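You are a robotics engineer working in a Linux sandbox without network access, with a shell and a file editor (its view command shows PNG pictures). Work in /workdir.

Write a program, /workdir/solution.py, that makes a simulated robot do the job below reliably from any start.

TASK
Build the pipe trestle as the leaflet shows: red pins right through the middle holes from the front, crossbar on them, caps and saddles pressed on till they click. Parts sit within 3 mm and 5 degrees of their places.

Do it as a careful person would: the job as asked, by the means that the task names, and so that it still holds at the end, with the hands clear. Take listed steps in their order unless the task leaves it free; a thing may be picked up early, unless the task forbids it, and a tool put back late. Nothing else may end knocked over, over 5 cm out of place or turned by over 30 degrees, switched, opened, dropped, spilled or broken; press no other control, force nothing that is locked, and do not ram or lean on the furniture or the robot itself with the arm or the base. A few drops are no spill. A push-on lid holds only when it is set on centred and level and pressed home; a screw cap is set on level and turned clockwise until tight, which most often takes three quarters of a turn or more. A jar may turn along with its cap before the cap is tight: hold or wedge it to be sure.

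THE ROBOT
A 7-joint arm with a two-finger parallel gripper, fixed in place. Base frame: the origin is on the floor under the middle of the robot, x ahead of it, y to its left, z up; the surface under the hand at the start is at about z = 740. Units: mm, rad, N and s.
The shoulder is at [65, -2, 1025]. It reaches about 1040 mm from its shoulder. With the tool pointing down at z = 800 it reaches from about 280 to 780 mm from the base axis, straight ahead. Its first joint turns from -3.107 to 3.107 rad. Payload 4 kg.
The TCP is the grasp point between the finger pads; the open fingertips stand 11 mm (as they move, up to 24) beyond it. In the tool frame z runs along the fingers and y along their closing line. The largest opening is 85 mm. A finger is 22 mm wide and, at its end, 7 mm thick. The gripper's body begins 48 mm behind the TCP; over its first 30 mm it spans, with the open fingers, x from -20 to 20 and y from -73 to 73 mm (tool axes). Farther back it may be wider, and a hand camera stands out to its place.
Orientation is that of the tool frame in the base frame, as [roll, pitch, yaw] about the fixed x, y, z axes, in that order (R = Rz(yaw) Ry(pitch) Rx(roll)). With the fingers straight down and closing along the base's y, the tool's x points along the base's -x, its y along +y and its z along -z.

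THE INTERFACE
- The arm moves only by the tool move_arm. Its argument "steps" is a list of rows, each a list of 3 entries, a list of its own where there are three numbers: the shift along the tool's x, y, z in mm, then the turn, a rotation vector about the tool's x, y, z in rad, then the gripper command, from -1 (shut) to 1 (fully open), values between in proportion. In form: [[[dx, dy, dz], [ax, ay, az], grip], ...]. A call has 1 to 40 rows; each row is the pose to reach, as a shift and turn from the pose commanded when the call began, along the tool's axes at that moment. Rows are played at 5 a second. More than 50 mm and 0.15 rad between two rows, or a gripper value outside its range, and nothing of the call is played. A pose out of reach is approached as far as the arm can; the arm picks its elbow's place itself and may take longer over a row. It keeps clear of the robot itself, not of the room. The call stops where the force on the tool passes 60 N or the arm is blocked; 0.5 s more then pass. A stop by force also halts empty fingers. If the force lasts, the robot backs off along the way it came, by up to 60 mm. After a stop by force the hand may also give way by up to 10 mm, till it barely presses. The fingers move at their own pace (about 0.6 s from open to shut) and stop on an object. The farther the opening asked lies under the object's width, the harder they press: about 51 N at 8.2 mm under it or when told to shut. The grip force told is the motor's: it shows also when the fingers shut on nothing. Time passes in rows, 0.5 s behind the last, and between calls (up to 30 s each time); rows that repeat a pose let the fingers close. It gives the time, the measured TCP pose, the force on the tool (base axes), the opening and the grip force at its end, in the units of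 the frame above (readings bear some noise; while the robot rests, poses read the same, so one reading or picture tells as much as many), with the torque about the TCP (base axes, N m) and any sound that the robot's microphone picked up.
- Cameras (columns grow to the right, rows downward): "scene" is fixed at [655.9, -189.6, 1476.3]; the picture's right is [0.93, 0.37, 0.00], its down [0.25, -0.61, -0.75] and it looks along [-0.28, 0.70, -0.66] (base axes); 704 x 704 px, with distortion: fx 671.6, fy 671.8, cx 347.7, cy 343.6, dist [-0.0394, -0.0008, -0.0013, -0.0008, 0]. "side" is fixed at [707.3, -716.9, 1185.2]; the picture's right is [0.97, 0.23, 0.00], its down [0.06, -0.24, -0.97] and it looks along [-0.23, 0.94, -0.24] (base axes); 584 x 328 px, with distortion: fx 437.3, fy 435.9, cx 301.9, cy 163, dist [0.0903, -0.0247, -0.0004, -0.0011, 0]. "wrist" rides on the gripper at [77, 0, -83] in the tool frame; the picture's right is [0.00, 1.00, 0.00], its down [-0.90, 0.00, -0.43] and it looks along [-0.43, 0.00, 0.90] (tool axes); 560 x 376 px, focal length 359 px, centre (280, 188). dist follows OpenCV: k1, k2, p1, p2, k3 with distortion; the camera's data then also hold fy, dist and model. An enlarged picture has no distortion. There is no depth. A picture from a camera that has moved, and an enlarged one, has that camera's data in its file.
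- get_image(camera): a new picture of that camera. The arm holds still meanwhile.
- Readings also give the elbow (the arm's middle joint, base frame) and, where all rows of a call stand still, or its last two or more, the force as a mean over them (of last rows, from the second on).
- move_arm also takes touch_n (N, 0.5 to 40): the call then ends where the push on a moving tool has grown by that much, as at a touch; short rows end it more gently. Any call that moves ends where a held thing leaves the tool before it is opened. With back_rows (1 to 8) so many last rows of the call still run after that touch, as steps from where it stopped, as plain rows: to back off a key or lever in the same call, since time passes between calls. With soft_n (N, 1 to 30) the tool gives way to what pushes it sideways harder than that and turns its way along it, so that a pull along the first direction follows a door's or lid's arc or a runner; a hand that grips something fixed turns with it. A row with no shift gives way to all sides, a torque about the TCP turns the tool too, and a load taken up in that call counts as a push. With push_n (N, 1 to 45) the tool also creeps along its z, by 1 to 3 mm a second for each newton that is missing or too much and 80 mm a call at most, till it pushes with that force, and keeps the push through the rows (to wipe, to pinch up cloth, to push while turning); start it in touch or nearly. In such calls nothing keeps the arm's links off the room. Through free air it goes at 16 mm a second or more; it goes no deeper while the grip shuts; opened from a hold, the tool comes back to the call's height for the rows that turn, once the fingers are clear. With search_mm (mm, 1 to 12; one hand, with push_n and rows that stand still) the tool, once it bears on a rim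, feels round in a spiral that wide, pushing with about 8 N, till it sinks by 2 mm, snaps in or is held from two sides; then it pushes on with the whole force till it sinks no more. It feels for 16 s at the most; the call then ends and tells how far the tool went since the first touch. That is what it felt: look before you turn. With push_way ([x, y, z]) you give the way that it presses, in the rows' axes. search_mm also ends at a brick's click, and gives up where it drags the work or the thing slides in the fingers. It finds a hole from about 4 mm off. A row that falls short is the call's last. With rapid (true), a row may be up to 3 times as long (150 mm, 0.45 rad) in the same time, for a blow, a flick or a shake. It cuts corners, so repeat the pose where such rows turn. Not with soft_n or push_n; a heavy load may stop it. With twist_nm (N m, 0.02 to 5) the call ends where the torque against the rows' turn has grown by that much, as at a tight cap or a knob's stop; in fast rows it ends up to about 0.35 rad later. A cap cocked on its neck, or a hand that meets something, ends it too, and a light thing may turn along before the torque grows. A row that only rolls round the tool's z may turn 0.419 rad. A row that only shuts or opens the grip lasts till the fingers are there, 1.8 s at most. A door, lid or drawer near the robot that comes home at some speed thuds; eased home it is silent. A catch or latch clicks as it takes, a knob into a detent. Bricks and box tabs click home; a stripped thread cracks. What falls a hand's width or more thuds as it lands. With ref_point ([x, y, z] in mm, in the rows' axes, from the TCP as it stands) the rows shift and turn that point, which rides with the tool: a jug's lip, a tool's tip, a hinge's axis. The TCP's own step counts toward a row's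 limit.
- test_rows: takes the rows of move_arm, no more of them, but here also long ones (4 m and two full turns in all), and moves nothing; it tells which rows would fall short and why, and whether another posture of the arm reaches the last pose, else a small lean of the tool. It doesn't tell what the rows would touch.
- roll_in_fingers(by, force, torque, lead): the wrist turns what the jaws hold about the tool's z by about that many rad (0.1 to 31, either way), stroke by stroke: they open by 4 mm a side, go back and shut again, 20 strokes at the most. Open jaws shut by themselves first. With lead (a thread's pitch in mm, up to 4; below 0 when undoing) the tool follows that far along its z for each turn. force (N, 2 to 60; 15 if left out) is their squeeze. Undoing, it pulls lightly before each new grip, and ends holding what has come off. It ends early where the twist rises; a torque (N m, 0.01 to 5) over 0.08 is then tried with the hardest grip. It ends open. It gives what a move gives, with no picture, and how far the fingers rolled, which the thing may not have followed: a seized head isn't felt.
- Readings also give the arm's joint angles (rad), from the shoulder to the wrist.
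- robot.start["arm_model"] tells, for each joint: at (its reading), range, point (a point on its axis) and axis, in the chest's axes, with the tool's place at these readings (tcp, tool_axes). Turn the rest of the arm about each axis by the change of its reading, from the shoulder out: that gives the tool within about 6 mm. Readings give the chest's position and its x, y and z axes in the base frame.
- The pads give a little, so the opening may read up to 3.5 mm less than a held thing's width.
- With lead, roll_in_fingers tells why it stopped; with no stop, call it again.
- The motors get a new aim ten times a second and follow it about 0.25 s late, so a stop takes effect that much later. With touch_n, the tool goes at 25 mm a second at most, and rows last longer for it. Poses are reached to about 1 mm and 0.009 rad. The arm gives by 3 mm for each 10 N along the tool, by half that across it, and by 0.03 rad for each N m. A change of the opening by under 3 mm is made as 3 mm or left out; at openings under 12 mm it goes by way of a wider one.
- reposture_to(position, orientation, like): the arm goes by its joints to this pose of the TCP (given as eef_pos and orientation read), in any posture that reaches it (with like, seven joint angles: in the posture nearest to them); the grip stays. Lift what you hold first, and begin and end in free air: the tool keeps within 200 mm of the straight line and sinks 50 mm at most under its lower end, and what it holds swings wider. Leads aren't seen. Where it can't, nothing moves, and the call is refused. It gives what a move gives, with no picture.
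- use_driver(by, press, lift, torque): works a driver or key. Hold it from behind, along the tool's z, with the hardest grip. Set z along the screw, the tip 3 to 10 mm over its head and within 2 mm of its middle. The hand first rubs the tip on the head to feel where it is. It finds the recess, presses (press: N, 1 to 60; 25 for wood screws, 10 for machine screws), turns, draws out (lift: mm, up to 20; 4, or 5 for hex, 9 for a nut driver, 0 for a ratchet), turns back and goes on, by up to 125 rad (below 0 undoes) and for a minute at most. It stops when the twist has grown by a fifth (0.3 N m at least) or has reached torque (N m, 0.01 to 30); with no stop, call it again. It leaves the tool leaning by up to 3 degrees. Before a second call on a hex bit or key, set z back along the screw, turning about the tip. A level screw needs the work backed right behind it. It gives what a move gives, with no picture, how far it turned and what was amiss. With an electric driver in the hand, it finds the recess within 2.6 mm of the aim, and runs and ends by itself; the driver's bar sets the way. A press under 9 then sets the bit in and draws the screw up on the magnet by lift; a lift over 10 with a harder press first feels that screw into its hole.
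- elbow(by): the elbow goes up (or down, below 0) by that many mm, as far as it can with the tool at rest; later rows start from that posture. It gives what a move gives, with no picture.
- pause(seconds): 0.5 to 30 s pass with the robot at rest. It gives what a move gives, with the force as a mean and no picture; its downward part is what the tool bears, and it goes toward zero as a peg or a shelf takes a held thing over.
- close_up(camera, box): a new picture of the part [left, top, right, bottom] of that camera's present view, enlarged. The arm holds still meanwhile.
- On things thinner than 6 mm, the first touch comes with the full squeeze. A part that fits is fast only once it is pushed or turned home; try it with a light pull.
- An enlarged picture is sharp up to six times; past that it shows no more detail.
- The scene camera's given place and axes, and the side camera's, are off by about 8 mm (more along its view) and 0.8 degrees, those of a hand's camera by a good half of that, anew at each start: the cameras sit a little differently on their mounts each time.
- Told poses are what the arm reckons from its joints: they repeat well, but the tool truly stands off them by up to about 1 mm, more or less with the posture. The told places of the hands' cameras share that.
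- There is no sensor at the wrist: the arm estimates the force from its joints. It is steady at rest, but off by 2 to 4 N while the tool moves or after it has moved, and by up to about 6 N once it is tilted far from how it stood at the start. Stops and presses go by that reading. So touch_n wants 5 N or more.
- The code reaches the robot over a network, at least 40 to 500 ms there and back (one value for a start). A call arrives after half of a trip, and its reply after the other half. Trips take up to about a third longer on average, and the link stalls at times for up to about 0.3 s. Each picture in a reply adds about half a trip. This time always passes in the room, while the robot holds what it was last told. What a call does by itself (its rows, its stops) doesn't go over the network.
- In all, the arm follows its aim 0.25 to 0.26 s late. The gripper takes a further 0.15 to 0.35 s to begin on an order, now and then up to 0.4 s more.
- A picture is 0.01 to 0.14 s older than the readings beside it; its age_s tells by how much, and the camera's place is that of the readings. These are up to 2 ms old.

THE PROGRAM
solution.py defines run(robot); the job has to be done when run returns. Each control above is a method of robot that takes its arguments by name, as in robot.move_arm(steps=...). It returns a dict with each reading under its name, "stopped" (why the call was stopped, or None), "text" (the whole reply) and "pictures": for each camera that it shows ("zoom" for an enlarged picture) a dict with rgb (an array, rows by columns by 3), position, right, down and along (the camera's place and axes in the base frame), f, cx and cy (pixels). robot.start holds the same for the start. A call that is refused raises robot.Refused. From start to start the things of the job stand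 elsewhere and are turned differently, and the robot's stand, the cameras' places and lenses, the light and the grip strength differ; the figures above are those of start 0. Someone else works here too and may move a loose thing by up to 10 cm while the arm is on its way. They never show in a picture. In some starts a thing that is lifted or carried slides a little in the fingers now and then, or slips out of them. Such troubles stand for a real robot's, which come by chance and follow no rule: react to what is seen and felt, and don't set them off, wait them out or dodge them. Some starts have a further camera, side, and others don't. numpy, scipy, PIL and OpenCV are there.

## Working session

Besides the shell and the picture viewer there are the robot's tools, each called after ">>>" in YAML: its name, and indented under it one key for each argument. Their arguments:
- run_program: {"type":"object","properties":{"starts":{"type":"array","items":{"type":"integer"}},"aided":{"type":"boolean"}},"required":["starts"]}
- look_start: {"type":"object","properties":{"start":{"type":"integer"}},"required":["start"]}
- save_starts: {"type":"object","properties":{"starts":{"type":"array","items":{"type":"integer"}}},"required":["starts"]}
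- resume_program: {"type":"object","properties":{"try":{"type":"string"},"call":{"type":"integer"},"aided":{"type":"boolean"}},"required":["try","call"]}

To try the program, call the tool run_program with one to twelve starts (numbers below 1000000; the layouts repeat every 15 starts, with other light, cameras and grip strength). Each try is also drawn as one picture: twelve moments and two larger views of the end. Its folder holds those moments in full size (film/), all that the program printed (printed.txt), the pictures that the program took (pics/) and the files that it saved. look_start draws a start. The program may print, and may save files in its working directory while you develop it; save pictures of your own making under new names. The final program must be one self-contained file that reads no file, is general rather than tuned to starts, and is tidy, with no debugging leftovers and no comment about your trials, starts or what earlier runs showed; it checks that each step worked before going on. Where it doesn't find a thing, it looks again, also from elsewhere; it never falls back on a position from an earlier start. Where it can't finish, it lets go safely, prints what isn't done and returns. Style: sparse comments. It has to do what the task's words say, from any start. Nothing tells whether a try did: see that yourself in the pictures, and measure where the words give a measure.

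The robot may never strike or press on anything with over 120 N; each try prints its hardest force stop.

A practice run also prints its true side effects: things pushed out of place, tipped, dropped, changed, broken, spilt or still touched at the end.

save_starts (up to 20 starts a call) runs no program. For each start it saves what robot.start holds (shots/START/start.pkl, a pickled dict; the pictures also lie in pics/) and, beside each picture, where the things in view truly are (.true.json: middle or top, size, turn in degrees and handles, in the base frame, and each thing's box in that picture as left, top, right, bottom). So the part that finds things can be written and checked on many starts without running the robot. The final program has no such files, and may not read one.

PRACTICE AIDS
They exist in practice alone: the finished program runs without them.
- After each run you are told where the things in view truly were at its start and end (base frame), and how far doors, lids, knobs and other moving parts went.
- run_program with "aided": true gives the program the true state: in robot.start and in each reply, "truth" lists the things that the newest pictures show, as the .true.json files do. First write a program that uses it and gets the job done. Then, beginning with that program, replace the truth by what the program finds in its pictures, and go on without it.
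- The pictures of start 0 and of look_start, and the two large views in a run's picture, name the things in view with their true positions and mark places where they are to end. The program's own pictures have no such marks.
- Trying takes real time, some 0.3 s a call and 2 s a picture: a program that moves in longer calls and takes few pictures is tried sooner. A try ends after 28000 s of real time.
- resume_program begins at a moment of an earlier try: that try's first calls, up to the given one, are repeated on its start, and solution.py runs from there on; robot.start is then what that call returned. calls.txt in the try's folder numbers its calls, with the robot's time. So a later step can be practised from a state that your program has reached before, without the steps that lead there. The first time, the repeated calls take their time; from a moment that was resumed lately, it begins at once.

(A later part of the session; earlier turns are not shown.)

```bash
cd /workdir && cat dev/p5_grips.py dev/p6_scout.py
```

```text
# ---------------------------------------------------------------- grips and places

class Grip:
    """Tool poses in a part's frame: the fingers close along one of its axes and reach past a point by bite."""

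    def __init__(self, kind, point, axis, width, bite, cost=0.0):
        self.point, self.width, self.cost = np.array(point, float), width, cost
        across = frame(point) @ (turn(EZ, np.pi / 2), frame(), turn(EX, np.pi / 2))[axis]
        poses = []
        for flip, tilt in itertools.product((0, np.pi), np.radians(np.arange(-180, 180, 7.5))):
            askew = abs(wrap(4 * tilt)) / 4
            depth = (bite - 11 * np.sin(askew)) / np.cos(askew) - tip_reach(width)
            poses.append(across @ turn(EZ, flip) @ DOWN @ turn(EY, tilt) @ frame((0, 0, depth)))
        self.poses = np.array(poses)[clearance(poses, hand(width + 4), Thing(kind, frame()).solids()) > 1.5]


class Kind:
    """How a kind of part is held, goes in and is pushed home.

    It goes in along way, from depth before its seat, with the point lead first. variants are the poses, each with
    a cost, in which it may be left at its seat, and nudges are changes of aim to try where it does not go in.
    swings are angles by which it may have turned in the fingers, and stages are depths at which to stop and look.
    """

    def __init__(self, name, count, grips, pushes, depth, clicks=False, way=-EZ, lead=(0, 0, 0), standoff=30.0,
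                 variants=None, nudges=None, swings=(), stages=()):
        self.count, self.depth, self.clicks, self.way, self.lead, self.standoff = count, depth, clicks, way, lead, standoff
        self.swings, self.stages = swings, stages
        self.grips, self.pushes = ([Grip(name, *g) for g in given] for given in (grips, pushes))
        self.variants = variants or [(S, 0) for S in SHAPES[name].turns]
        self.nudges = nudges or [frame((x, y, 0)) for x, y in ((0, 0), (0, 0), (1.5, 0), (-1.5, 0), (0, 1.5), (0, -1.5))]


KIT = dict(
    crossbar=Kind("crossbar", 1, [((x, 0, 18), axis, 30, bite, abs(x) + 13 - bite) for x in (0, 25, -25)
                                  for axis in (1, 2) for bite in (13, 0)],
                  [((0, 0, BAR_TOP), axis, 0, -3) for axis in (0, 1)], 71, swings=(0, .06, -.06, .14, -.14)),
    post=Kind("post", 2, [((0, 0, z), axis, 30, 10, (140 - z) / 4) for z in (140, 105, 65) for axis in (0, 1)],
              [((0, 0, POST_LENGTH), axis, 22, -3) for axis in (0, 1)], SOCKET_TOP - PLATE_TOP, swings=(0, .06, -.06, .14, -.14, .25)),
    pin=Kind("pin", 2, [((0, y, 0), 0, 18, bite, cost + 60 - 10 * bite) for y, cost in ((-4, 0), (-10, 10)) for bite in (6, 4)],
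             [((0, -31, 0), 0, 0, 6)], 45,
             way=EY, lead=(0, PIN_TIP, 0), standoff=14.0,
             variants=[(frame((0, -short, 0)) @ turn(EY, roll), 3 * short + 70 * abs(roll))
                       for short in (0, 10) for roll in (0, .2, -.2, .4, -.4)],
             nudges=[frame(), turn(EX, .03)], swings=(.03, .1, .17, .25, .35, .5), stages=(10, 24, 38)),
    saddle=Kind("saddle", 2, [((0, 0, 18), 1, 37, 13), ((0, 0, 18), 1, 37, 9, 4), ((0, 0, 24), 0, 40, 12, 4),
                              ((0, 0, 24), 0, 40, 4, 14)], [((0, 0, 31), 0, 0, -2)], SADDLE_LEG, clicks=True),
    cap=Kind("cap", 2, [((0, 0, z), axis, width, bite, cost) for axis in (0, 1)
                        for z, width, bite, cost in ((16.5, 34, 10.5, 0), (16.5, 34, 2, 25), (6, 25, 4, 15))],
             [((0, 0, 21), axis, 0, -3) for axis in (0, 1)], CAP_PLUG, clicks=True))


class Place:
    """Where a part belongs: on which things, at x along the foot."""

    def __init__(self, kind, x, foot, bases=()):
        self.kind, self.x, self.foot, self.bases = kind, x, foot, bases
        self.part, self.clicked = None, False

    def __str__(self):
        return {-1: "left ", 0: "", 1: "right "}[np.sign(self.x)] + self.kind

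    @property
    def hosts(self):
        return [base.part for base in self.bases] or [self.foot]

    @property
    def goal(self):
        T = self.hosts[0].T
        if self.kind == "post":
            return T @ frame((self.x, 0, PLATE_TOP))
        if self.kind == "pin":
            return frame(T[:3, 3], self.foot.T[:3, :3]) @ frame((0, -PIN_SEAT, MIDDLE_HOLE))
        if self.kind == "crossbar":
            a, b = (post.T[:3, 3] for post in self.hosts)
            return flat(*(a + b) / 2, np.arctan2(*(b - a)[1::-1])) @ frame((0, 0, MIDDLE_HOLE + 4.5))
        return T @ frame((0, 0, POST_LENGTH - CAP_PLUG) if self.kind == "cap" else (self.x, 0, BAR_TOP - SADDLE_LEG))

    @property
    def way(self):
        return self.goal[:3, :3] @ KIT[self.kind].way

    def mouth(self, host):
        """Points round the spot of a host that takes the part."""
        x, z = dict(foot=(self.x, SOCKET_TOP), post=(0, POST_LENGTH), crossbar=(self.x, BAR_TOP))[host.kind]
        return carry(host.T, [(x + a, b, z) for a in (-19, 19) for b in (-19, 19)])

    def misfit(self, part):
        """How far the part stands short of its seat, beside it and askew."""
        offset = self.goal[:3, 3] - part.T[:3, 3]
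        short = offset @ self.way
        askew = min(apart(self.goal @ S, part.T)[1] for S in part.shape.turns)
        return short, np.linalg.norm(offset - short * self.way), askew


def places_on(foot):
    posts = [Place("post", x, foot) for x in (-POST_X, POST_X)]
    pins, caps = ([Place(kind, post.x, foot, [post]) for post in posts] for kind in ("pin", "cap"))
    bar = Place("crossbar", 0, foot, posts)
    return [*posts, *pins, bar, *caps, *(Place("saddle", x, foot, [bar]) for x in (-SADDLE_X, SADDLE_X))]


def top_spots(thing):
    points = carry(thing.T, thing.shape.corners[:8] if thing.kind == "pin" and thing.placed else thing.shape.corners)
    return points[points[:, 2] > points[:, 2].max() - 22]


# ---------------------------------------------------------------- knowing the table

THREE_SIDES, FOUR_SIDES = (2.1, 0, -2.1), (-2.3, -.8, .8, 2.3)


class Scout:
    """Moves the hand about, looks with its camera and keeps track of what stands where."""

    def __init__(self, robot):
        self.robot, self.arm, self.camera = robot, Arm(robot), Camera()
        self.things, self.foot = [], None
        self.floor, self.walls = [(frame(), span(4000, 4000, (0, TABLE_Z)))], []
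        self.bare = np.zeros(len(GRID), bool)
        picture = robot.start["pictures"]["wrist"]
        self.f, self.centre = picture["f"], np.array([picture["cx"], picture["cy"]])
        self.size = np.array(picture["rgb"].shape[1::-1])

    def others(self, thing):
        return [t for t in self.things if t is not thing]

    def obstacles(self, without=None):
        return self.walls + [s for t in self.others(without) if t is not self.arm.held for s in t.solids()]

    def loose(self, kind=None):
        return [t for t in self.things if t.kind in KIT and kind in (None, t.kind) and not t.placed]

    def built(self):
        return [self.foot] + [t for t in self.things if t.placed]

    def missing(self):
        lack = {name: kind.count - sum(t.kind == name for t in self.things) for name, kind in KIT.items()}
        return {name: count for name, count in lack.items() if count > 0}

    def gap(self, T):
        return clearance([T], self.arm.solids(), self.floor + self.obstacles())[0]

    def way_to(self, T):
        return route(self.arm.aim, self.arm.joints[6], T, self.arm.solids(), self.floor + self.obstacles())

    def parked(self, swing=0.0):
        """A pose high up and drawn in, at about the hand's bearing."""
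        bearing, *_, spin = wound(self.arm.aim, self.arm.joints[6])
        return from_polar((bearing + swing, 420, TABLE_Z + 360, 0, 0, np.clip(spin, -2.4, 2.4)))

    def keep_low(self, T):
        """Carries the held part just over the table toward T, as far as nothing stands in the way."""
        arm, fixed = self.arm, self.floor + self.obstacles()
        a, b = wound(arm.aim, arm.joints[6]), wound(T, posture(T)[3])
        low = a.copy()
        low[2] += max(0, TABLE_Z + 55 - carry(arm.held.T, arm.held.shape.corners)[:, 2].min())
        if b[2] > low[2] + 40 and low[2] > a[2]:
            b[2] = low[2]
            rise, across = arc(a, low), arc(low, b)
            gaps = np.min([clearance(frame(EZ * z) @ across, arm.solids(), fixed) for z in (0, 40, 80, 120)], axis=0)
            count = np.r_[(gaps > 18) & reachable(across), False].argmin()
            if count > 3 and clearance(rise, arm.solids(), fixed).min() > min(self.gap(arm.aim) - 1.5, 10):
                arm.play(rise + across[:count])

    def go(self, T):
        arm = self.arm
        arm.raise_elbow()
        if arm.held:
            self.keep_low(T)
        if abs(arm.joints[2]) > 1.5 or arm.joints[5] < 0:
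            arm.play(self.way_to(self.parked()), 3)
            if arm.T[2, 3] > TABLE_Z + 300:
                arm.untwist()
        if not arm.play(self.way_to(T), 3):
            raise Trouble("the arm was stopped on its way")
        if not np.allclose(arm.aim, T):
            arm.reach(T)

    def snap(self, spots=None, margin=10):
        """A picture from the hand, enlarged around the spots if any are given."""
        told, box = self.arm.T @ MOUNT, None
        if spots is not None:
            Y = carry(inverse(told @ self.camera.fix), spots)
            depth = np.maximum(Y[:, 2:], 20)
            uv = np.clip(self.f * Y[:, :2] / depth + self.centre, 0, self.size)
            part = max(((np.ptp(uv, axis=0) + 2 * margin * self.f / depth.min()) / self.size).max(), .25)
            if part < .85:
                low = np.clip((uv.min(0) + uv.max(0) - self.size * part) / 2, 0, self.size * (1 - part))
                box = [int(v) for v in (*low, *(low + self.size * part))]
        if box:
            picture = self.robot.close_up(camera="wrist", box=box)["pictures"]["zoom"]
        else:
            picture = self.robot.get_image(camera="wrist")["pictures"]["wrist"]
        return View(picture, told, self.camera, [(self.arm.T, box) for box in hand_boxes(self.arm.width)[:6]])

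    def look(self, thing, spots, R, margin=10):
        """A close picture of spots on a thing, from the handiest pose, turned as R if that shows them all."""
        middle, carried, others = spots.mean(0), self.arm.solids(), self.obstacles(thing)
        inward = unit(np.cross(middle - SHOULDER, EZ))
        options = itertools.product((0, 1.5, -1.5, 3), (0, .15, .3, .5), (0, 25, 50), (0, 30, -30, 65, -65),
                                    (55, 75, 100, 130, 170, 210, 260, 330))
        options = sorted(options, key=lambda o: 100 * abs(o[0]) + 400 * o[1] + o[2] / 4 + abs(o[3]) + o[4])
        turned = {o[:2]: frame(middle, rot(inward * o[1]) @ rot(EZ * o[0]) @ R) for o in options[::-1]}
        poses = np.array([turned[o[:2]] @ frame(np.negative(o[2:])) for o in options])
        best, shown = None, 0
        for T in poses[reachable(poses)]:
            Y = carry(inverse(T @ MOUNT), spots)
            seen = ((np.abs(Y[:, :2]) + margin) * self.f < Y[:, 2:] * self.size / 2).all(1)
            if seen.sum() > shown:
                seen &= ~hidden(carry(inverse(T), spots), MOUNT[:3, 3], carried[:6] + carried[len(hand(0)):], 2)
            if seen.sum() > shown:
                seen &= ~hidden(spots, carry(T, MOUNT[:3, 3]), others, -1)
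            if seen.sum() > shown and self.gap(T) > 15:
                best, shown = T, seen.sum()
                if seen.all():
                    break
        if best is None:
            raise Trouble(f"there is no place to look at the {thing.kind} from")
        self.go(best)
        return self.snap(spots, margin)

    def refit(self, thing, views, give=ON_TABLE, **options):
        fit([thing], views, self.others(thing), give, **options)
        log_fit(self, thing, views)  #dbg
        return thing.score

    def pictures_from(self, choices, spots=None):
        """A picture from the first safe pose of each choice."""
        views = []
        if not self.arm.held:
            self.arm.opening = 85.0
        for poses in choices:
            for T in poses:
                if T[2, 3] > TABLE_Z + 225 and reachable(T) and self.gap(T) > 35:
                    self.go(T)
                    views.append(self.snap(spots, 25))
                    break
        log_views(views)  #dbg
        return views

    def views_round(self, point, spins, distances, spots=None):
        bearing = polar(frame(point))[0]
        choices = [[frame(point, from_polar((bearing, 0, 0, 0, -lean, spin))[:3, :3])
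                    @ frame(unit(np.array([.33, 0, -1])) * (distance + farther) - MOUNT[:3, 3])
                    for lean in (0, .15, .3, .45, .6, .75) for farther in (0, 60, 130)]
                   for spin, distance in zip(spins, itertools.cycle(distances))]
        return self.pictures_from(choices, spots)

    def sweep(self, bearings, spin=0.0):
        """Pictures from high up, along a near and a far arc over the table."""
        middle = polar(self.foot.T)[0]
        return self.pictures_from(
            [from_polar((middle + bearing * less, radius * nearer, TABLE_Z + 360, 0, -lean, spin))
             for less in (1, .8, .6) for nearer in (1, .85)]
            for radius, lean, order in ((470, .3, 1), (600, .55, -1)) for bearing in bearings[::order])

    def first_sight(self):
        """Finds the foot and the walls roughly, with the scene camera."""
        for swing in (0, -.4, -.4):
            self.go(self.parked(swing))
            picture = self.robot.get_image(camera="scene")["pictures"]["scene"]
            told = frame(picture["position"], np.c_[picture["right"], picture["down"], picture["along"]])
            scene = View(picture, told, Camera(), [])
            found = search("foot", [scene], [], TABLE_AREA, as_laid_out("foot"), LEVEL, 3.0, 4)
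            if found and (found[0].score > SURE or swing):
                self.foot, scene.camera.table = found[0], table_colour([scene], found[0])
                self.things, self.walls = [self.foot], walls(bare_table([scene]))
                return scene
        raise Trouble("the foot is not to be seen")

    def find_foot(self, views):
        """Finds the foot anew; what has been built on it goes along."""
        for some in (views, *([view] for view in views_of(self.foot.middle, views))):
            found = search("foot", some, self.loose(), around(self.foot.middle, 160), as_laid_out("foot"), LEVEL, 3.0, 4)
            if found:
                break
        else:
            raise Trouble("the foot is not to be seen")
        before, T = self.foot.T, found[0].T
        self.foot.T = flat(*T[:2, 3], TABLE_Z, yaw_of(T))
        self.refit(self.foot, views, radii=(4, 2.5, 1.5, 1, .7))
        change = self.foot.T @ inverse(before)
        for thing in self.things:
            if thing.placed:
                thing.T = change @ thing.T
        return change

    def calibrate(self, things, views, radii):
        """Finds how the camera sits on the hand, together with the places of the things."""
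        fit(things, views, [t for t in self.things if t not in things], ON_TABLE, radii,
            camera_give=np.array([5, 5, 7, .012, .012, .012]))
        log("mount", len(views), self.camera.fix[:3, 3], rotvec(self.camera.fix[:3, :3]) * 100, show(self.foot))  #dbg

    def find_leaflet(self, scene, views):
        """The leaflet stands in the way and shows pictures of the parts, so it has to be known."""
        found = [t for t in self.things if t.kind == "leaflet"]
        found = found or search("leaflet", [scene, *views], [self.foot], TABLE_AREA, as_laid_out("leaflet"), ON_TABLE, 5.0, 1)
        fit(found, views, [self.foot], ON_TABLE, (14, 10, 6, 4, 2.5, 1.5, 1))
        self.things = [self.foot, *found]

    def survey(self):
        scene = self.first_sight()
        views = self.sweep((.72, .36, 0, -.36, -.72))
        scene.told = self.find_foot(views) @ scene.told
        self.camera.table = table_colour(views, self.foot)
        self.bare = bare_table(views)
        self.walls = walls(self.bare | bare_table([scene]))
        self.find_leaflet(scene, views)
        close = self.views_round(self.foot.middle, np.linspace(-2.4, 2.4, 7), (300, 400))
        self.calibrate([self.foot], close + views_of(self.foot.middle, views, 3), (14, 10, 6, 4, 2.5, 1.5, 1, 1))
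        views += close
        self.find_leaflet(scene, views)
        self.scan(views, TABLE_AREA)
        if self.missing():
            views += self.sweep((1, .55, .18, -.18, -.55, -1), .6)
            self.scan(views, TABLE_AREA)
        self.calibrate([self.foot, *self.loose("post"), *self.loose("crossbar")], views, (1.5, 1, 1, .7))
        self.bare |= bare_table(views)
        for part in self.loose():
            if part.kind == "pin":
                self.floor.append((flat(*part.middle[:2], TABLE_Z, yaw_of(part.T)), span(90, 120, (0, PIN_REST))))
            else:
                self.bare |= hidden(GRID, part.middle + 3000 * EZ, part.solids(), 15)
        log_things(self, views)  #dbg

    def study(self, kind, point, rough=None):
        """Makes sure of a part and of the way it lies with enlarged pictures from three sides."""
        radius = SHAPES[kind].radius
        spots = carry(rough, SHAPES[kind].corners) if rough is not None else point + corners(span(radius, radius, 28))
        views = self.views_round(point, THREE_SIDES, (300 + radius,), spots)
        found = [settle(kind, rough, views, self.things, ANY_WAY)] if rough is not None else []
        if kind in SMALL:
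            found += search_at(kind, views, self.things, point)
        elif found[0].score < .8:
            found += search(kind, views, self.things, around(point, 40), as_leaning(kind), ANY_WAY, tries=12)
        found = distinct([t for t in found if t.score > .55 and shows_colour(t, views, self.things)], self.things)
        log_study(self, kind, point, found, views)  #dbg
        self.things += found[:1]

    def scan(self, views, area):
        """Checks the loose parts against the views and searches the area for those that are missing."""
        for part in self.loose():
            near = views_of(part.middle, views)
            if len(near) > 1 and self.refit(part, near, radii=(3, 2, 1, .7, .5)) < LIKELY:
                self.things.remove(part)
        known = GRID[self.bare, :2]
        area = np.maximum(area[0], known.min(0)), np.minimum(area[1], known.max(0))
        doubtful = {}
        for kind, count in self.missing().items():
            doubtful[kind] = search(kind, views, self.things, area, as_laid_out(kind), ON_TABLE)
            self.things += [t for t in doubtful[kind][:count] if t.score > CERTAIN and t.T[2, 2] > .99]
        for kind, count in self.missing().items():
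            found = distinct(doubtful[kind], self.things)
            for poses in (as_fallen,) if kind in SMALL else (as_fallen, as_leaning):
                if sum(t.score > SURE for t in found) < count:
                    found += search(kind, views, self.things, area, poses(kind), ANY_WAY, tries=14)
                    found = distinct(found, self.things)
            leads = [(t.score, t.body, t.T) for t in found]
            if kind in SMALL:
                leads += [(merit + .2, point, None) for merit, point in blotches(kind, views, self.things, area, count + 1)]
            studied = []
            for _, point, rough in sorted(leads, key=lambda lead: -lead[0])[:count + 3]:
                if kind in self.missing() and all(np.hypot(*(point - other)[:2]) > 12 for other in studied):
                    self.study(kind, point, rough)
                    studied.append(point)

    def search_trestle(self, place):
        """Looks for a part that has landed in its place or on top of the trestle."""
        kind, shape, goal, depth = place.kind, SHAPES[place.kind], place.goal, KIT[place.kind].depth
        views = self.views_round(carry(goal, shape.middle), THREE_SIDES, (330,), carry(goal, shape.corners))
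        found = [Thing(kind, shifted(goal, -place.way * short) @ turn(axis, 5 / shape.radius))
                 for short in np.arange(0, depth + 5, 5) for axis in (0 * EZ, EX, -EX, EY, -EY)]
        for part in found:
            fit([part], views, self.things, ANY_WAY, (4, 2.5, 1.5, 1, .7, .5))
        part = max(found, key=lambda t: t.evidence)
        short, aside, askew = place.misfit(part)
        log("in place?", show(part), "short", short, "aside", aside, "askew", askew); log_study(self, kind, goal[:3, 3], [part], views)  #dbg
        if part.score > SURE and short > -3 and shows_colour(part, views, self.things):
            self.things.append(part)
            if short < depth - 3 and aside < 4 and askew < .15:
                place.part, part.placed = part, True
        elif kind in SMALL:
            middle = self.foot.middle + 120 * EZ
            views = self.views_round(middle, THREE_SIDES, (350,))
            poses = as_fallen(kind, {round(top_spots(t)[:, 2].max() - TABLE_Z) for t in self.built()})
            poses += [shape.resting(np.eye(3), floor=goal[2, 3] - TABLE_Z + 4)]
            for lead in search(kind, views, self.things, around(middle, 130), poses, ANY_WAY, tries=14, masked=False)[:2]:
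                if kind in self.missing():
                    self.study(kind, lead.body, lead.T)

    def find_again(self, thing, place):
        """Looks for a thing round where it last was, then on the trestle, then farther afield."""
        point, views = np.r_[thing.middle[:2], TABLE_Z], []
        self.things = self.others(thing)
        for reach, distance in ((170, 330), (320, 480)):
            views += self.views_round(point, FOUR_SIDES, (distance,))
            self.scan(views, around(point, reach))
            if reach < 200 and place.kind in self.missing():
                self.search_trestle(place)
            log_things(self, views)  #dbg
            if not self.missing():
                return
        self.scan(views + self.sweep((.9, .45, 0, -.45, -.9)), TABLE_AREA)
```

```bash
cd /workdir && cat dev/p7_build.py; cat dev/log.py dev/drops.py dev/rolltest.py; cat tools/sum.sh tools/drops.sh tools/brief.sh
```

```text
# ---------------------------------------------------------------- building

class Builder(Scout):
    def __init__(self, robot):
        super().__init__(robot)
        self.as_gripped, self.failed_grips = None, []

    # Planning

    def effort(self, part, poses, width, shifts=(), most_lean=1.08, play=PLAY):
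        """The cost of having the hand at each pose; infinite where it cannot be, also when shifted or drawn back."""
        lean = np.arccos(np.clip(-poses[:, 2, 2], -1, 1))
        stops = [poses @ frame((0, 0, -back)) for back in (0, HOVER / 2, HOVER)]
        stops = np.stack(stops + [frame(shift) @ poses for shift in shifts], 1)
        fine = np.flatnonzero(lean < most_lean)
        fine = fine[reachable(stops[fine]).all(1)]
        fine = fine[clearance(poses[fine], hand(width)[:2] + hand(width + play), self.floor, 3) > 2]
        gap = clearance(stops[fine].reshape(-1, 4, 4), hand(width + play), self.obstacles(part), 20)
        gap = gap.reshape(-1, stops.shape[1]).min(1)
        _, twist, _, roll = posture(poses[fine])
        cost = np.full(len(poses), np.inf)
        cost[fine] = np.where(gap > 1.5, 50 * lean[fine] * (1 + lean[fine]) + 8 * twist + roll ** 2 + 60 / np.maximum(gap, 1), np.inf)
        for T in self.failed_grips:
            cost += 80 * ((np.linalg.norm(poses[:, :3, 3] - T[:3, 3], axis=1) < 15) & (poses[:, :3, 0] @ T[:3, 0] > .95))
        return cost

    def efforts(self, part, T, **options):
        """The cost of each of the kind's grips on the part standing at T."""
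        costs = []
        for grip in KIT[part.kind].grips:
            lever = np.hypot(*(T[:2, :3] @ (grip.point - part.shape.middle)))
            costs.append(self.effort(part, T @ grip.poses, grip.width, **options) + grip.cost + (lever / 8) ** 2)
        return np.concatenate(costs)

    def free_spots(self, part):
        """Up to three bare spots of the table, well apart, with room for the part and the hand."""
        reach = part.shape.radius + 15
        radius = np.hypot(*(GRID - SHOULDER)[:, :2].T)
        spots = [p for p in GRID[self.bare & (radius > 380) & (radius < 680) & ~(GRID[:, :2] % 30).any(1)]
                 if self.bare[np.linalg.norm(GRID - p, axis=1) < reach].mean() > .98]
        room = clearance([frame(p) for p in spots], [(frame(), span(1, 1, (0, 200)))], self.obstacles(part), reach + 50)
        ranked = sorted((np.linalg.norm(p - part.middle) / 6 + abs(np.hypot(*(p - SHOULDER)[:2]) - 540) / 4 - r, i)
                        for i, (p, r) in enumerate(zip(spots, room)) if r > reach)
        chosen = []
        for _, i in ranked:
            if len(chosen) < 3 and all(np.linalg.norm(spots[i] - p) > 100 for p in chosen):
                chosen.append(spots[i])
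        return chosen

    def resting_places(self, part):
        """Ways to set the part down, as the pose when let go and the pose once it lies. The crossbar may tip over."""
        shape, tips = part.shape, (0, .65, -.65) if part.kind == "crossbar" else (0,)
        square = [R for R in shape.rests if np.abs(R).max(1).min() > .999]
        for spot, R, S, quarter, tip in itertools.product(self.free_spots(part), square, shape.turns, range(4), tips):
            R = rot(EZ * (polar(frame(spot))[0] + quarter * np.pi / 2)) @ R @ S[:3, :3]
            yield shape.resting(R @ rot(EX * tip), spot[:2]), shape.resting(R, spot[:2])

    def plan(self, part, place):
        """A grip for the part, with either its pose at the seat or a resting place that gets it nearer to one."""
        kind = KIT[part.kind]
        grips = [(grip, G) for grip in kind.grips for G in grip.poses]
        shifts = [-place.way * kind.depth / 2, -place.way * (kind.depth + kind.standoff)]
        seats = np.array([self.efforts(part, place.goal @ S, shifts=shifts, most_lean=.6) + cost for S, cost in kind.variants])
        if part.kind == "pin":  # its tilt shows best with the camera on the side of its tip
            seats += [45 * (G[1, 0] < 0) for _, G in grips]
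        take, onward = self.efforts(part, part.T), seats.min(0)
        rests = list(self.resting_places(part)) if (take + onward).min() > 150 else []
        if rests:
            put = np.array([self.efforts(part, T, play=SLIGHT) + 70 + 30 * apart(T, lying)[1] for T, lying in rests])
            retake = np.array([self.efforts(part, lying) for _, lying in rests])
            for _ in range(3):
                detours = put + (retake + onward).min(1)[:, None]
                onward = np.minimum(onward, detours.min(0))
        k = (take + onward).argmin()
        log("plan", place, "cost", (take + onward)[k], "rests", len(rests), "direct", onward[k] == seats[:, k].min(), "w", grips[k][0].width, grips[k][0].point, "lean", np.degrees(np.arccos(min(1, -(part.T @ grips[k][1])[2, 2]))), "side", grips[k][1][1, 0])  #dbg
        if np.isinf((take + onward)[k]):
            return None
        if onward[k] < seats[:, k].min():
            return *grips[k], None, rests[detours[:, k].argmin()]
        return *grips[k], kind.variants[seats[:, k].argmin()][0], None

    def awkward_grip(self, part):
        """A grip that comes askew or takes the part shallowly, with the pose in which it then holds the part."""
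        options, own, pivot = [], Thing(part.kind, frame()).solids(), frame((0, 0, 14))
        twists = (0, .3, -.3, .6, -.6) if part.kind in SMALL else (0,)
        for grip, lean, twist, back in itertools.product(KIT[part.kind].grips, np.linspace(-.48, .48, 9), twists, (0, 3, 6, 10)):
            askew = np.hypot(lean, twist)
            width = grip.width * (1 + askew / 2)
            poses = grip.poses @ backed(pivot @ turn((lean, 0, twist), 1) @ inverse(pivot), back)
            costs = self.effort(part, part.T @ poses, width) + grip.cost + 200 * askew + 8 * back
            options += [(costs[k], grip, width, poses[k], backed(grip.poses[k], back)) for k in np.flatnonzero(costs < np.inf)]
        for _, grip, width, G, hold in sorted(options, key=lambda option: option[0]):
            if (clearance([G], hand(width + PLAY), own)[0] > 2
                    and all(clearance([G], [pad], own)[0] < -4 for pad in hand(grip.width / 3)[:2])):
                log("awkward", part.kind, grip.point, "cost", _, "askew", apart(G, hold)[1])  #dbg
                return grip, G, hold
        raise Lost(part, "lies where no grip suits it")

    # Handling

    def confirm(self, part, shifts, give):
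        """Measures a loose part from where the hand is and tells how far off it was."""
        view, before = self.snap(top_spots(part), 15), part.T
        self.refit(part, [view], give)
        stayed = part.T, part.score, 1.2 * part.evidence
        part.T = shifted(before, align([part], view, self.things, shifts))
        if self.refit(part, [view]) < LIKELY or part.evidence < stayed[2]:
            part.T, part.score = stayed[:2]
        return np.linalg.norm(part.middle - carry(before, part.shape.middle)) if part.score > LIKELY else np.inf

    def take(self, part, grip, G, hold):
        arm, spare = self.arm, grip.width * apart(G, hold)[1] / 2
        arm.opening = grip.width + spare + PLAY
        self.go(backed(part.T @ G, HOVER))
        self.failed_grips.append(part.T @ G)
        if self.confirm(part, level_shifts(6), ON_TABLE) > 9:
            raise Lost(part, "is not where it was")
        T = part.T @ G
        arm.slide(backed(T, HOVER - 20), rest=0)
        if arm.slide(T, rest=0, touch_n=10):
            arm.trim(T)
            along = np.outer(np.arange(-110, 110), unit(np.cross(T[:3, 1], EZ)))
            if self.confirm(part, along, np.array([.5, .5, 0, 0, 0, .01])) < 3:
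                arm.set_opening(0)
        if arm.opening or not -4 < arm.width - grip.width < 4 + 2 * spare:
            self.let_go(grip.width + spare + PLAY)
            raise Lost(part, "could not be gripped")
        self.failed_grips.pop()
        slack = inverse(arm.T) @ T
        arm.held, arm.held_width = part, min(arm.width, grip.width)
        arm.in_hand = self.as_gripped = frame(slack[:3, 3] * (1, 0, 1), rot(rotvec(slack[:3, :3]) * EY)) @ inverse(hold)
        lifted = shifted(T, 30 * EZ)
        arm.slide(lifted if reachable(lifted) and self.gap(lifted) >= self.gap(backed(T, 30)) else backed(T, 30))

    def let_go(self, opening):
        self.arm.held = None
        self.arm.set_opening(opening)
        self.arm.back_off()

    def check_hold(self):
        """Sees how the part sits in the fingers: it may have sunk, or swung with its heavy end down."""
        arm, part = self.arm, self.arm.held
        part.T = before = arm.T @ self.as_gripped
        across, pads = arm.T[:3, 1], carry(arm.T, (0, 0, 12))
        level = unit(np.cross(across, EZ))
        axes = np.c_[level, across, np.cross(level, across)]
        lever = np.cross(part.middle - pads, across)[2]
        droop, doubt = across * np.copysign(1, lever), 1.15 if abs(lever) > 8 else 1.35
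        view = self.snap(carry(part.T, part.shape.corners[:8] if part.kind == "pin" else part.shape.corners), 12)
        part.T = shifted(before, align([part], view, self.things, np.outer(np.arange(0, 28), -axes[:, 2])))
        score = self.refit(part, [view], np.array([.15, 1, 5, 0, 0, 0]), axes=axes)
        risen = (part.T - before)[:3, 3] @ axes[:, 2] > 1.5
        sunk, evidence, swung = part.T if score > .3 and not risen else before, max(part.evidence, 0) * doubt, before
        log_hold(self, before, "sunk")  #dbg
        for swing, turning in [(0, 0)] + [(swing, .2) for swing in KIT[part.kind].swings]:
            part.T = frame(pads, rot(droop * swing)) @ shifted(before, -pads)
            part.T = shifted(part.T, align([part], view, self.things, level_shifts(12 if turning == 0 else 8)[:, [0, 2, 1]] @ axes.T / 2))
            fit([part], [view], self.others(part), np.array([1.5, 1, 4, 0, turning, 0]), (2, 1.5, 1, .7, .5, .5), axes)
            log_hold(self, before, "swung")  #dbg
            if turning and part.evidence > evidence:
                swung, evidence = part.T, part.evidence
            elif not turning and part.evidence > evidence + 5:
                sunk, evidence = part.T, part.evidence * doubt
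        part.T = swung if apart(before, swung)[1] > .03 else sunk
        arm.in_hand = inverse(arm.T) @ part.T
        log_hold(self, before, "chosen")  #dbg

    def set_down(self, T, lying):
        arm, part = self.arm, self.arm.held
        self.go(shifted(T @ inverse(arm.in_hand), 45 * EZ))
        self.check_hold()
        arm.trim(shifted(T @ inverse(arm.in_hand), 20 * EZ))
        arm.slide(shifted(T @ inverse(arm.in_hand), -15 * EZ), 3, touch_n=6)
        self.let_go(arm.width + (PLAY if self.gap(arm.T) > 6 else SLIGHT))
        part.T, self.things = lying, self.others(part)
        self.study(part.kind, part.body, lying)
        if part.kind in self.missing():
            raise Lost(part, "did not stay where it was put")

    def put_away(self):
        """Sets the held part down on a free spot."""
        part, G = self.arm.held, inverse(self.arm.in_hand)
        rests = [rest for rest in self.resting_places(part) if np.allclose(*rest)]
        costs = self.effort(part, np.array([shifted(T @ G, 3 * EZ) for T, _ in rests]).reshape(-1, 4, 4), self.arm.width)
        if not np.isfinite(costs).any():
            raise Trouble(f"there is no room to set the {part.kind} down")
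        self.set_down(*rests[costs.argmin()])

    def sight(self, place, host, R):
        """Measures the thing that takes the part, with the hand turned as it will be there."""
        for again in (False, True):
            view, before = self.look(host, place.mouth(host), R, 10 if host.kind == "post" else 25), host.T
            host.T = shifted(before, align(self.built(), view, self.things, level_shifts(6)))
            score = self.refit(host, [view], np.array([3, 3, 0, 0, 0, .02 if host.kind == "post" else .002]))
            if score > LIKELY and (again or apart(before, host.T)[0] < 3.5):
                return
            host.T = before
            if not again:
                self.find_foot(self.views_round(self.foot.middle, FOUR_SIDES, (400,)))
        raise Trouble(f"the {host.kind} is not where it was")

    def enters(self, place, T):
        """Goes in by stages and tells whether the trestle stayed; it slides too easily for a miss to be felt."""
        kind, way, stands = KIT[place.kind], place.way, []
        for depth in (-5, *kind.stages):
            if stands and not self.arm.slide(shifted(T, way * (depth - kind.depth)), 3, touch_n=9):
                return False
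            stands.append(align(self.built(), self.snap(), self.things, np.outer(np.arange(-4, 24, .5), way)) @ way)
            log("stage", depth, stands[-1]); log_stage(self)  #dbg
            if stands[-1] > stands[0] + 2:
                return False
        return True

    def insert(self, place, S):
        arm, part, kind = self.arm, self.arm.held, KIT[place.kind]
        for nudge in kind.nudges:
            for host in place.hosts:
                self.sight(place, host, (place.goal @ S @ inverse(arm.in_hand))[:3, :3])
            goal, way = place.goal @ nudge @ S, place.way
            self.go(shifted(goal @ inverse(arm.in_hand), -way * (kind.depth + kind.standoff)))
            self.check_hold()
            T, clicks = goal @ inverse(arm.in_hand), arm.clicks
            mouth, left = shifted(T, -way * (kind.depth + 5)), kind.depth
            if not reachable([T, mouth], .1).all():
                raise Trouble(f"the {part.kind} has swung too far in the fingers")
            arm.trim(mouth, carry(arm.in_hand, kind.lead))
            for force in (8, 12) if not kind.stages or self.enters(place, T) else ():
                arm.slide(shifted(T, way * 4), 3, touch_n=force)
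                left = (goal - part.T)[:3, 3] @ way
                log("left", place, left, (goal - part.T)[:3, 3], "F", arm.force)  #dbg
                if not 6 < left < kind.depth - 8:
                    break
            if left < 6:
                if kind.clicks and arm.clicks == clicks:
                    arm.press(way, 28)
                place.part, place.clicked, part.placed = part, arm.clicks > clicks, True
                self.let_go(arm.width + 12)
                part.T = shifted(place.goal, -way * max(0, place.misfit(part)[0]))
                return
            arm.slide(shifted(T, -way * (kind.depth + kind.standoff)), 6)
        raise Trouble(f"the {part.kind} does not go in")

    def push_home(self, place):
        """Pushes the part on with the fingertips."""
        arm, part, kind, way = self.arm, place.part, KIT[place.kind], place.way
        travel = max(0, place.misfit(part)[0])
        options = [(cost, push.width, T) for push in kind.pushes for T, cost in
                   zip(part.T @ push.poses, self.effort(part, part.T @ push.poses, push.width, [way * (travel + 3)], .5))]
        cost, width, T = min(options, key=lambda option: option[0])
        if np.isinf(cost):
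            raise Trouble(f"the fingertips cannot get at the {part.kind}")
< truncated lines 254-273 >
...art, kind = place.part, KIT[place.kind]
        for pushes in range(4):
            view = self.look(part, top_spots(part), self.arm.aim[:3, :3])
            part.T = shifted(part.T, align([part], view, self.things, np.outer(np.arange(-6, 12), -place.way)))
            self.refit(part, [view], np.array([2, 2, 2, .01, .01, .03]))
            short, aside, askew = place.misfit(part)
            log("!! misfit", place, "short", short, "aside", aside, "askew", np.degrees(askew), "score", float(part.score), "clicked", place.clicked)  #dbg
            if part.score < .35 or aside > 4 or askew > .15:
                break
            if short < (3.5 if place.clicked else 2) and (place.clicked or not kind.clicks or pushes > 1):
                part.T = place.goal
                return
            if pushes < 3:
                self.push_home(place)
        place.part, part.placed = None, False
        raise Lost(part, "does not sit right")

    def choose(self, place):
        """The loose part to take next: one that has fallen, else the nearest."""
        if not self.loose(place.kind):
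            self.scan(self.sweep((.9, .45, 0, -.45, -.9), -.6), TABLE_AREA)
        if not self.loose(place.kind):
            raise Lost(Thing(place.kind, place.goal), "is not to be seen")
        return min(self.loose(place.kind), key=lambda t: (t.T[2, 2] > .999, np.linalg.norm(t.middle - place.goal[:3, 3])))

    def bring(self, place):
        """Takes a part to its place, or one step nearer to a grip that suits the place."""
        part = self.choose(place)
        plan = self.plan(part, place)
        if not plan:
            self.take(part, *self.awkward_grip(part))
            return self.put_away()
        grip, G, S, rest = plan
        self.take(part, grip, G, G)
        if rest:
            self.set_down(*rest)
        else:
            self.insert(place, S)

    def fill(self, place):
        sought, troubles = None, []
        for _ in range(16):
            try:
                if sought:
                    self.find_again(sought, place)
                    sought = None
                if self.arm.held:
                    self.put_away()
                if not place.part:
                    self.bring(place)
                if place.part:
                    return self.secure(place)
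            except Trouble as trouble:
                print(f"{place}: {trouble}")
                log("!! trouble", place, trouble)  #dbg
                sought = trouble.thing if isinstance(trouble, Lost) else sought
                troubles.append(str(trouble))
                if troubles.count(str(trouble)) > 4:
                    break
        raise Trouble(f"the {place} could not be fitted")

    def prepare(self):
        for last in (False, False, True):
            try:
                return self.survey()
            except Trouble as trouble:
                if last:
                    raise
                print(f"Looking round: {trouble}")

    def withdraw(self):
        """Lets go of anything held and lifts the hand clear."""
        arm = self.arm
        with contextlib.suppress(Trouble):
            if arm.held:
                self.put_away()
        with contextlib.suppress(Trouble):
            if arm.held:
                arm.slide(shifted(arm.aim, EZ * (TABLE_Z - arm.aim[2, 3])), 5, touch_n=8)
                self.let_go(arm.width + PLAY)
        with contextlib.suppress(Trouble):
            self.go(self.parked())


def run(robot):
    builder, left = Builder(robot), ["the whole trestle"]
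    try:
        builder.prepare()
        left = places_on(builder.foot)
        while left:
            builder.fill(left[0])
            left.pop(0)
    except Trouble as trouble:
        print(f"Stopped: {trouble}. Not done:", ", ".join(map(str, left)))
    else:
        print("The trestle is built.")
    builder.withdraw()
import pickle, time, re
np.set_printoptions(precision=2, suppress=True, linewidth=200)
_LOG = open("log.txt", "w")
_STATE = dict(truth=None, n=0, calls=0)
KIND = {'trestle foot': 'foot', 'sleeved crossbar': 'crossbar', 'trestle post': 'post', 'locking pin': 'pin', 'post cap': 'cap', 'pipe saddle': 'saddle'}
def log(*a):
    print("[%d]" % _STATE["calls"], *["%.2f" % v if isinstance(v, float) else v for v in a], file=_LOG, flush=True)
def log_move(arm, batch, options, reply):
    lines = [l for l in reply["text"].splitlines() if not re.match(r"(time_s|eef_pos|orientation|contact_force|moment|gripper_width|finger_force|joint angles|elbow|chest|mean force|truth|joints allow)", l)]
    err = arm.T[:3, 3] - batch[-1][:3, 3]
    log("  mv t=%.0f" % reply["time_s"], len(batch), arm.T[:3, 3].round(1), "err", err.round(1), (rotvec(arm.T[:3, :3] @ batch[-1][:3, :3].T) * 1000).round(0), "F", arm.force.round(0), "w", arm.width, "j3,7", round(arm.joints[2], 2), round(arm.joints[6], 2),
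        {k: v for k, v in options.items() if k != "push_way"} or "", reply["stopped"] or "", " | ".join(lines)[:260])
def overlay(view, things, others, scale=1.0):
    im = np.clip(view.rgb[:, :, ::-1], 0, 255).astype(np.uint8).copy()
    for t in things:
        X, n, c = edge_samples(t, view, [s for o in others if o is not t for s in o.solids()])
        if len(X) < 1: continue
        off, st = find_edges(view, view.pixels(X), n, c, max(1.6, view.scale(t.middle) * .8))
        for u, o, s in zip(view.pixels(X), off, st):
            good = s > 5 and abs(o) < max(view.slack, .45 * view.scale(t.middle))
            cv2.circle(im, (int(round(u[0] * 4)), int(round(u[1] * 4))), 4, (0, 255, 255) if good else (255, 0, 255), -1, cv2.LINE_AA, 2)
    return im
def show(t):
    return '%s (%.1f %.1f %.1f) yaw %.1f tilt %.1f sc %.2f ev %.0f' % (t.kind, *t.middle, np.degrees(yaw_of(t.T)), np.degrees(np.arccos(np.clip(t.T[2, 2], -1, 1))), t.score, t.evidence)
def log_fit(b, thing, views):
    _STATE["n"] += 1
    truth = [t for t in _STATE["truth"] or [] if KIND.get(t["name"]) == thing.kind]
    near = min(truth, key=lambda t: np.linalg.norm(thing.middle - t["centre"])) if truth else None
    log("fit#%d" % _STATE["n"], show(thing), ("true %s %s" % (near["centre"], near["yaw"])) if near else "")
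    if views:
        im = overlay(views[-1], [thing], b.things)
        cv2.putText(im, "%d %s %.2f" % (_STATE["n"], thing.kind, thing.score), (4, 18), 0, .6, (255, 255, 255), 2, cv2.LINE_AA)
        cv2.imwrite("fit%03d.jpg" % _STATE["n"], im, [cv2.IMWRITE_JPEG_QUALITY, 88])
def log_hold(b, before, tag):
    R = b.arm.T[:3, :3]; part = b.arm.held
    log("hold", tag, part.kind, "shift", R.T @ (part.middle - carry(before, part.shape.middle)), "turn", np.degrees(R.T @ rotvec(part.T[:3, :3] @ before[:3, :3].T)), "sc", float(part.score), "ev", int(part.evidence))
class _Spy:
    def __init__(self, robot):
        self._robot = robot; self.start = robot.start; self.Refused = robot.Refused
        _STATE["truth"] = robot.start.get("truth")
    def __getattr__(self, name):
        f = getattr(self._robot, name)
        def call(**kw):
            r = f(**kw); _STATE["calls"] += 1
            if r.get("truth") and r.get("pictures"): _STATE["truth"] = r["truth"]
            return r
        return call
_run = run
def run(robot):
    t = time.process_time()
    try:
        _run(_Spy(robot))
    finally:
        log("cpu", time.process_time() - t)
def log_search(kind, peaks, things):
    log("search", kind, " ".join("%.2f/%.2f/%d" % (m, t.score, t.evidence) for (m, _), t in zip(peaks, things)), "best", show(max(things, key=lambda t: t.evidence)))
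def log_views(views):
    log("views", len(views))
def log_things(b, views):
    for t in b.things: log("thing", show(t))
    _STATE["m"] = _STATE.get("m", 0) + 1
    ims = [cv2.resize(overlay(v, b.things, b.things), (560, 376)) for v in views][-18:]
    ims += [ims[0] * 0] * (-len(ims) % 3)
    cv2.imwrite("views%d.jpg" % _STATE["m"], np.vstack([np.hstack(ims[k:k + 3]) for k in range(0, len(ims), 3)]), [cv2.IMWRITE_JPEG_QUALITY, 85])
    pickle.dump(dict(views=[dict(jpg=cv2.imencode(".png", np.uint8(np.clip(v.rgb, 0, 255)))[1], f=v.f, centre=v.centre, told=v.told, hand=v.hand) for v in views], fix=b.camera.fix, table=b.camera.table,
                     things=[(t.kind, t.T, t.placed) for t in b.things], walls=b.walls, floor=b.floor, bare=b.bare), open("scan%d.pkl" % _STATE["m"], "wb"))
def _pack(v):
    return dict(jpg=cv2.imencode(".png", np.uint8(np.clip(v.rgb, 0, 255)))[1], f=v.f, centre=v.centre, told=v.told, hand=v.hand, fix=v.camera.fix)
def log_stage(b):
    _STATE["n"] += 1
    cv2.imwrite("fit%03d.jpg" % _STATE["n"], overlay(_STATE["view"], b.built(), b.things), [cv2.IMWRITE_JPEG_QUALITY, 88])
    log("stage picture", _STATE["n"])
def log_align(group, view, everything, shifts):
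    if _STATE.get("view") is view: return
    _STATE["view"] = view
    pickle.dump(dict(view=_pack(view), things=[(t.kind, t.T, t.placed, t in group) for t in everything], shifts=shifts, truth=_STATE["truth"]), open("al%03d.pkl" % (_STATE["n"] + 1), "wb"))
def log_study(b, kind, point, found, views):
    _STATE["s"] = _STATE.get("s", 0) + 1
    log("study#%d" % _STATE["s"], kind, point.round(), "->", show(found[0]) if found else None, _truth(kind))
    if views: cv2.imwrite("study%d.jpg" % _STATE["s"], np.hstack([cv2.resize(overlay(v, found[:1], b.things), (560, 376)) for v in views]), [cv2.IMWRITE_JPEG_QUALITY, 85])
    pickle.dump(dict(views=[_pack(v) for v in views], fix=b.camera.fix, table=b.camera.table, part=(kind, point), found=[t.T for t in found], things=[(t.kind, t.T, t.placed) for t in b.things], walls=b.walls, floor=b.floor, bare=b.bare), open("study%d.pkl" % _STATE["s"], "wb"))
def _truth(kind):
    return " ".join("true %s %s" % (np.round(t["centre"]), t.get("size")) for t in _STATE["truth"] or [] if KIND.get(t["name"]) == kind and t["centre"][2] < 900)

import random
_play = Arm.play
def _dropping(self, poses, rest=0, **options):
    poses = list(poses)
    if not self.held or options:
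        self.fuse = None if not self.held else 1e9
    elif getattr(self, "fuse", None) is None:
        done = getattr(self, "dropped", set())
        self.fuse = _RNG.uniform(4, 50) if self.held.kind not in done and _RNG.random() < DROP_P else 1e9
    if self.held and not options:
        if self.fuse < len(poses) and self.held.middle[2] > 775:
            self.dropped = getattr(self, "dropped", set()) | {self.held.kind}
            k, self.fuse = max(int(self.fuse), 0), None
            _play(self, poses[:k], 0)
            log("!! DROP", self.held.kind, self.held.middle.round())
            self.opening = self.held_width + 7
            _play(self, poses[k:k + 1] * 2 + poses[k + 1:k + 3], 0)
            self.lose()
        self.fuse -= len(poses)
    return _play(self, poses, rest, **options)
Arm.play = _dropping
DROP_P = .6
_run2 = _run
def _run(robot):
    global _RNG
    _RNG = random.Random(int(sum(robot.start["eef_pos"]) * 10 + robot.start["pictures"]["wrist"]["rgb"].sum() % 1000))
    _run2(robot)

def _roll(self, times):
    part = self.loose("crossbar")[0]
    place = places_on(self.foot)[0]
    for _ in range(times):
        grips = [(grip, G) for grip in KIT["crossbar"].grips for G in grip.poses]
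        take = self.efforts(part, part.T)
        want = 0 if abs(part.T[2, 2]) > .9 else -1
        rests = [r for r in self.resting_places(part) if abs(r[1][2, 2] - want) < .1]
        put = np.array([self.efforts(part, T, play=SLIGHT) for T, _ in rests]) + take
        i, k = np.unravel_index(put.argmin(), put.shape)
        log("ROLL", put.min())
        self.take(part, *grips[k], grips[k][1])
        self.set_down(*rests[i])
_fill = Builder.fill
def _filling(self, place):
    if place.kind == "crossbar":
        try: _roll(self, 1 + int(self.foot.middle[0]) % 2)
        except Trouble as t: log("!! trouble", t)
    _fill(self, place)
Builder.fill = _filling
#!/bin/bash
# sum.sh RUN : one line per event of note
for d in /workdir/runs/$1_start*; do echo "== $(basename $d) $(tail -n 1 $d/log.txt)"; python3 - $d/log.txt <<'P'
import re,sys
out=[]
for l in open(sys.argv[1]):
    m=re.search(r'misfit (.*) short (\S+) aside (\S+) askew (\S+) score (\S+) clicked (\w)',l)
    if m: out.append('%s(%.1f %.1f %.1fd %s%s)'%(m[1].replace('left ','L').replace('right ','R'),float(m[2]),float(m[3]),float(m[4]),m[5],' c' if m[6]=='T' else '')); continue
    m=re.search(r'^(\[\d+\]) !! trouble (.*)',l)
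    if m: out.append('\n  !!%s %s\n '%(m[1],m[2])); continue
    m=re.search(r'^(\[\d+\]) left (\D*) (\S+) ',l)
    if m and float(m[3])>6: out.append('STOP%s%s'%(m[1],m[3])); continue
    m=re.search(r'hold sunk (\w+) shift \[(.*?)\].* sc (\S+)',l)
    if m and (abs(float(m[2].split()[2]))>1.5 or float(m[3])<.5): out.append('sunk%s/%s'%(m[2].split()[2],m[3])); continue
    m=re.search(r'hold chosen (\w+) .* turn \[(.*?)\]',l)
    if m and abs(float(m[2].split()[1]))>.5: out.append('SWUNG%s'%m[2].split()[1]); continue
    m=re.search(r'\] stage (-?\d+) (\S+)',l)
    if m: out.append('s%g'%round(float(m[2]),1)); continue
    m=re.search(r'pushed .* clicks (\d)',l)
    if m: out.append('push'+m[1]); continue
    m=re.search(r'plan .* cost (\S+) rests (\d+) direct False',l)
    if m: out.append('REGRASP'+m[1])
print('  '+' '.join(out))
P
done
#!/bin/bash
# drops.sh RUN : what happened after each drop
for d in /workdir/runs/$1_start*; do echo "== $(basename $d) $(tail -n 1 $d/log.txt) $(grep -E 'Stopped|built|Error' $d/printed.txt | head -1)"; python3 - $d/log.txt <<'P'
import re,sys
out=[]
for l in open(sys.argv[1]):
    n=l.split()[0]
    m=re.search(r'!! DROP (\w+) \[(.*)\]',l)
    if m: out.append('\n  %sDROP %s@%s'%(n,m[1],','.join(m[2].replace('.','').split()))); continue
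    m=re.search(r'study#(\d+) (\w+) \[(.*?)\] -> (\w+ \((.*?)\) yaw \S+ tilt (\S+) sc (\S+)|None)',l)
    if m: out.append('st%s:'%m[1]+('%s/t%.0f/%s'%(','.join('%.0f'%float(v) for v in m[5].split()),float(m[6]),m[7]) if m[5] else 'x')); continue
    m=re.search(r'!! trouble (?:left |right )?(\w+) (.*)',l)
    if m: out.append(n+('SLIP' if 'slipped' in m[2] else '<'+m[2].replace('the '+m[1]+' ','')+'>')); continue
    m=re.search(r'plan .* cost (\S+) rests (\d+) direct False',l)
    if m: out.append('R%.0f'%float(m[1])); continue
    m=re.search(r'misfit (?:left |right )?(\w+) short (\S+) aside (\S+) askew (\S+) score (\S+) clicked (\w)',l)
    if m: out.append(m[1][:3]+('' if abs(float(m[2]))<2.5 and float(m[3])<3 and float(m[5])>.65 else '(%.0f %.0f %s)'%(float(m[2]),float(m[3]),m[5]))); continue
    m=re.search(r'^(\[\d+\]) left (\D*) (\S+) ',l)
    if m and float(m[3])>6: out.append('STOP%.0f'%float(m[3])); continue
    if 'untwisted' in l: out.append('UNTWIST')
print('  '+' '.join(out))
P
done
#!/bin/bash
# brief.sh RUN : key lines of the logs
for d in /workdir/runs/$1_start*; do echo "== $d: $(tail -n 3 $d/printed.txt | tr '\n' ' ' | cut -c1-200)"; grep -E "${2:-!!}" $d/log.txt | cut -c1-${3:-190}; done
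```

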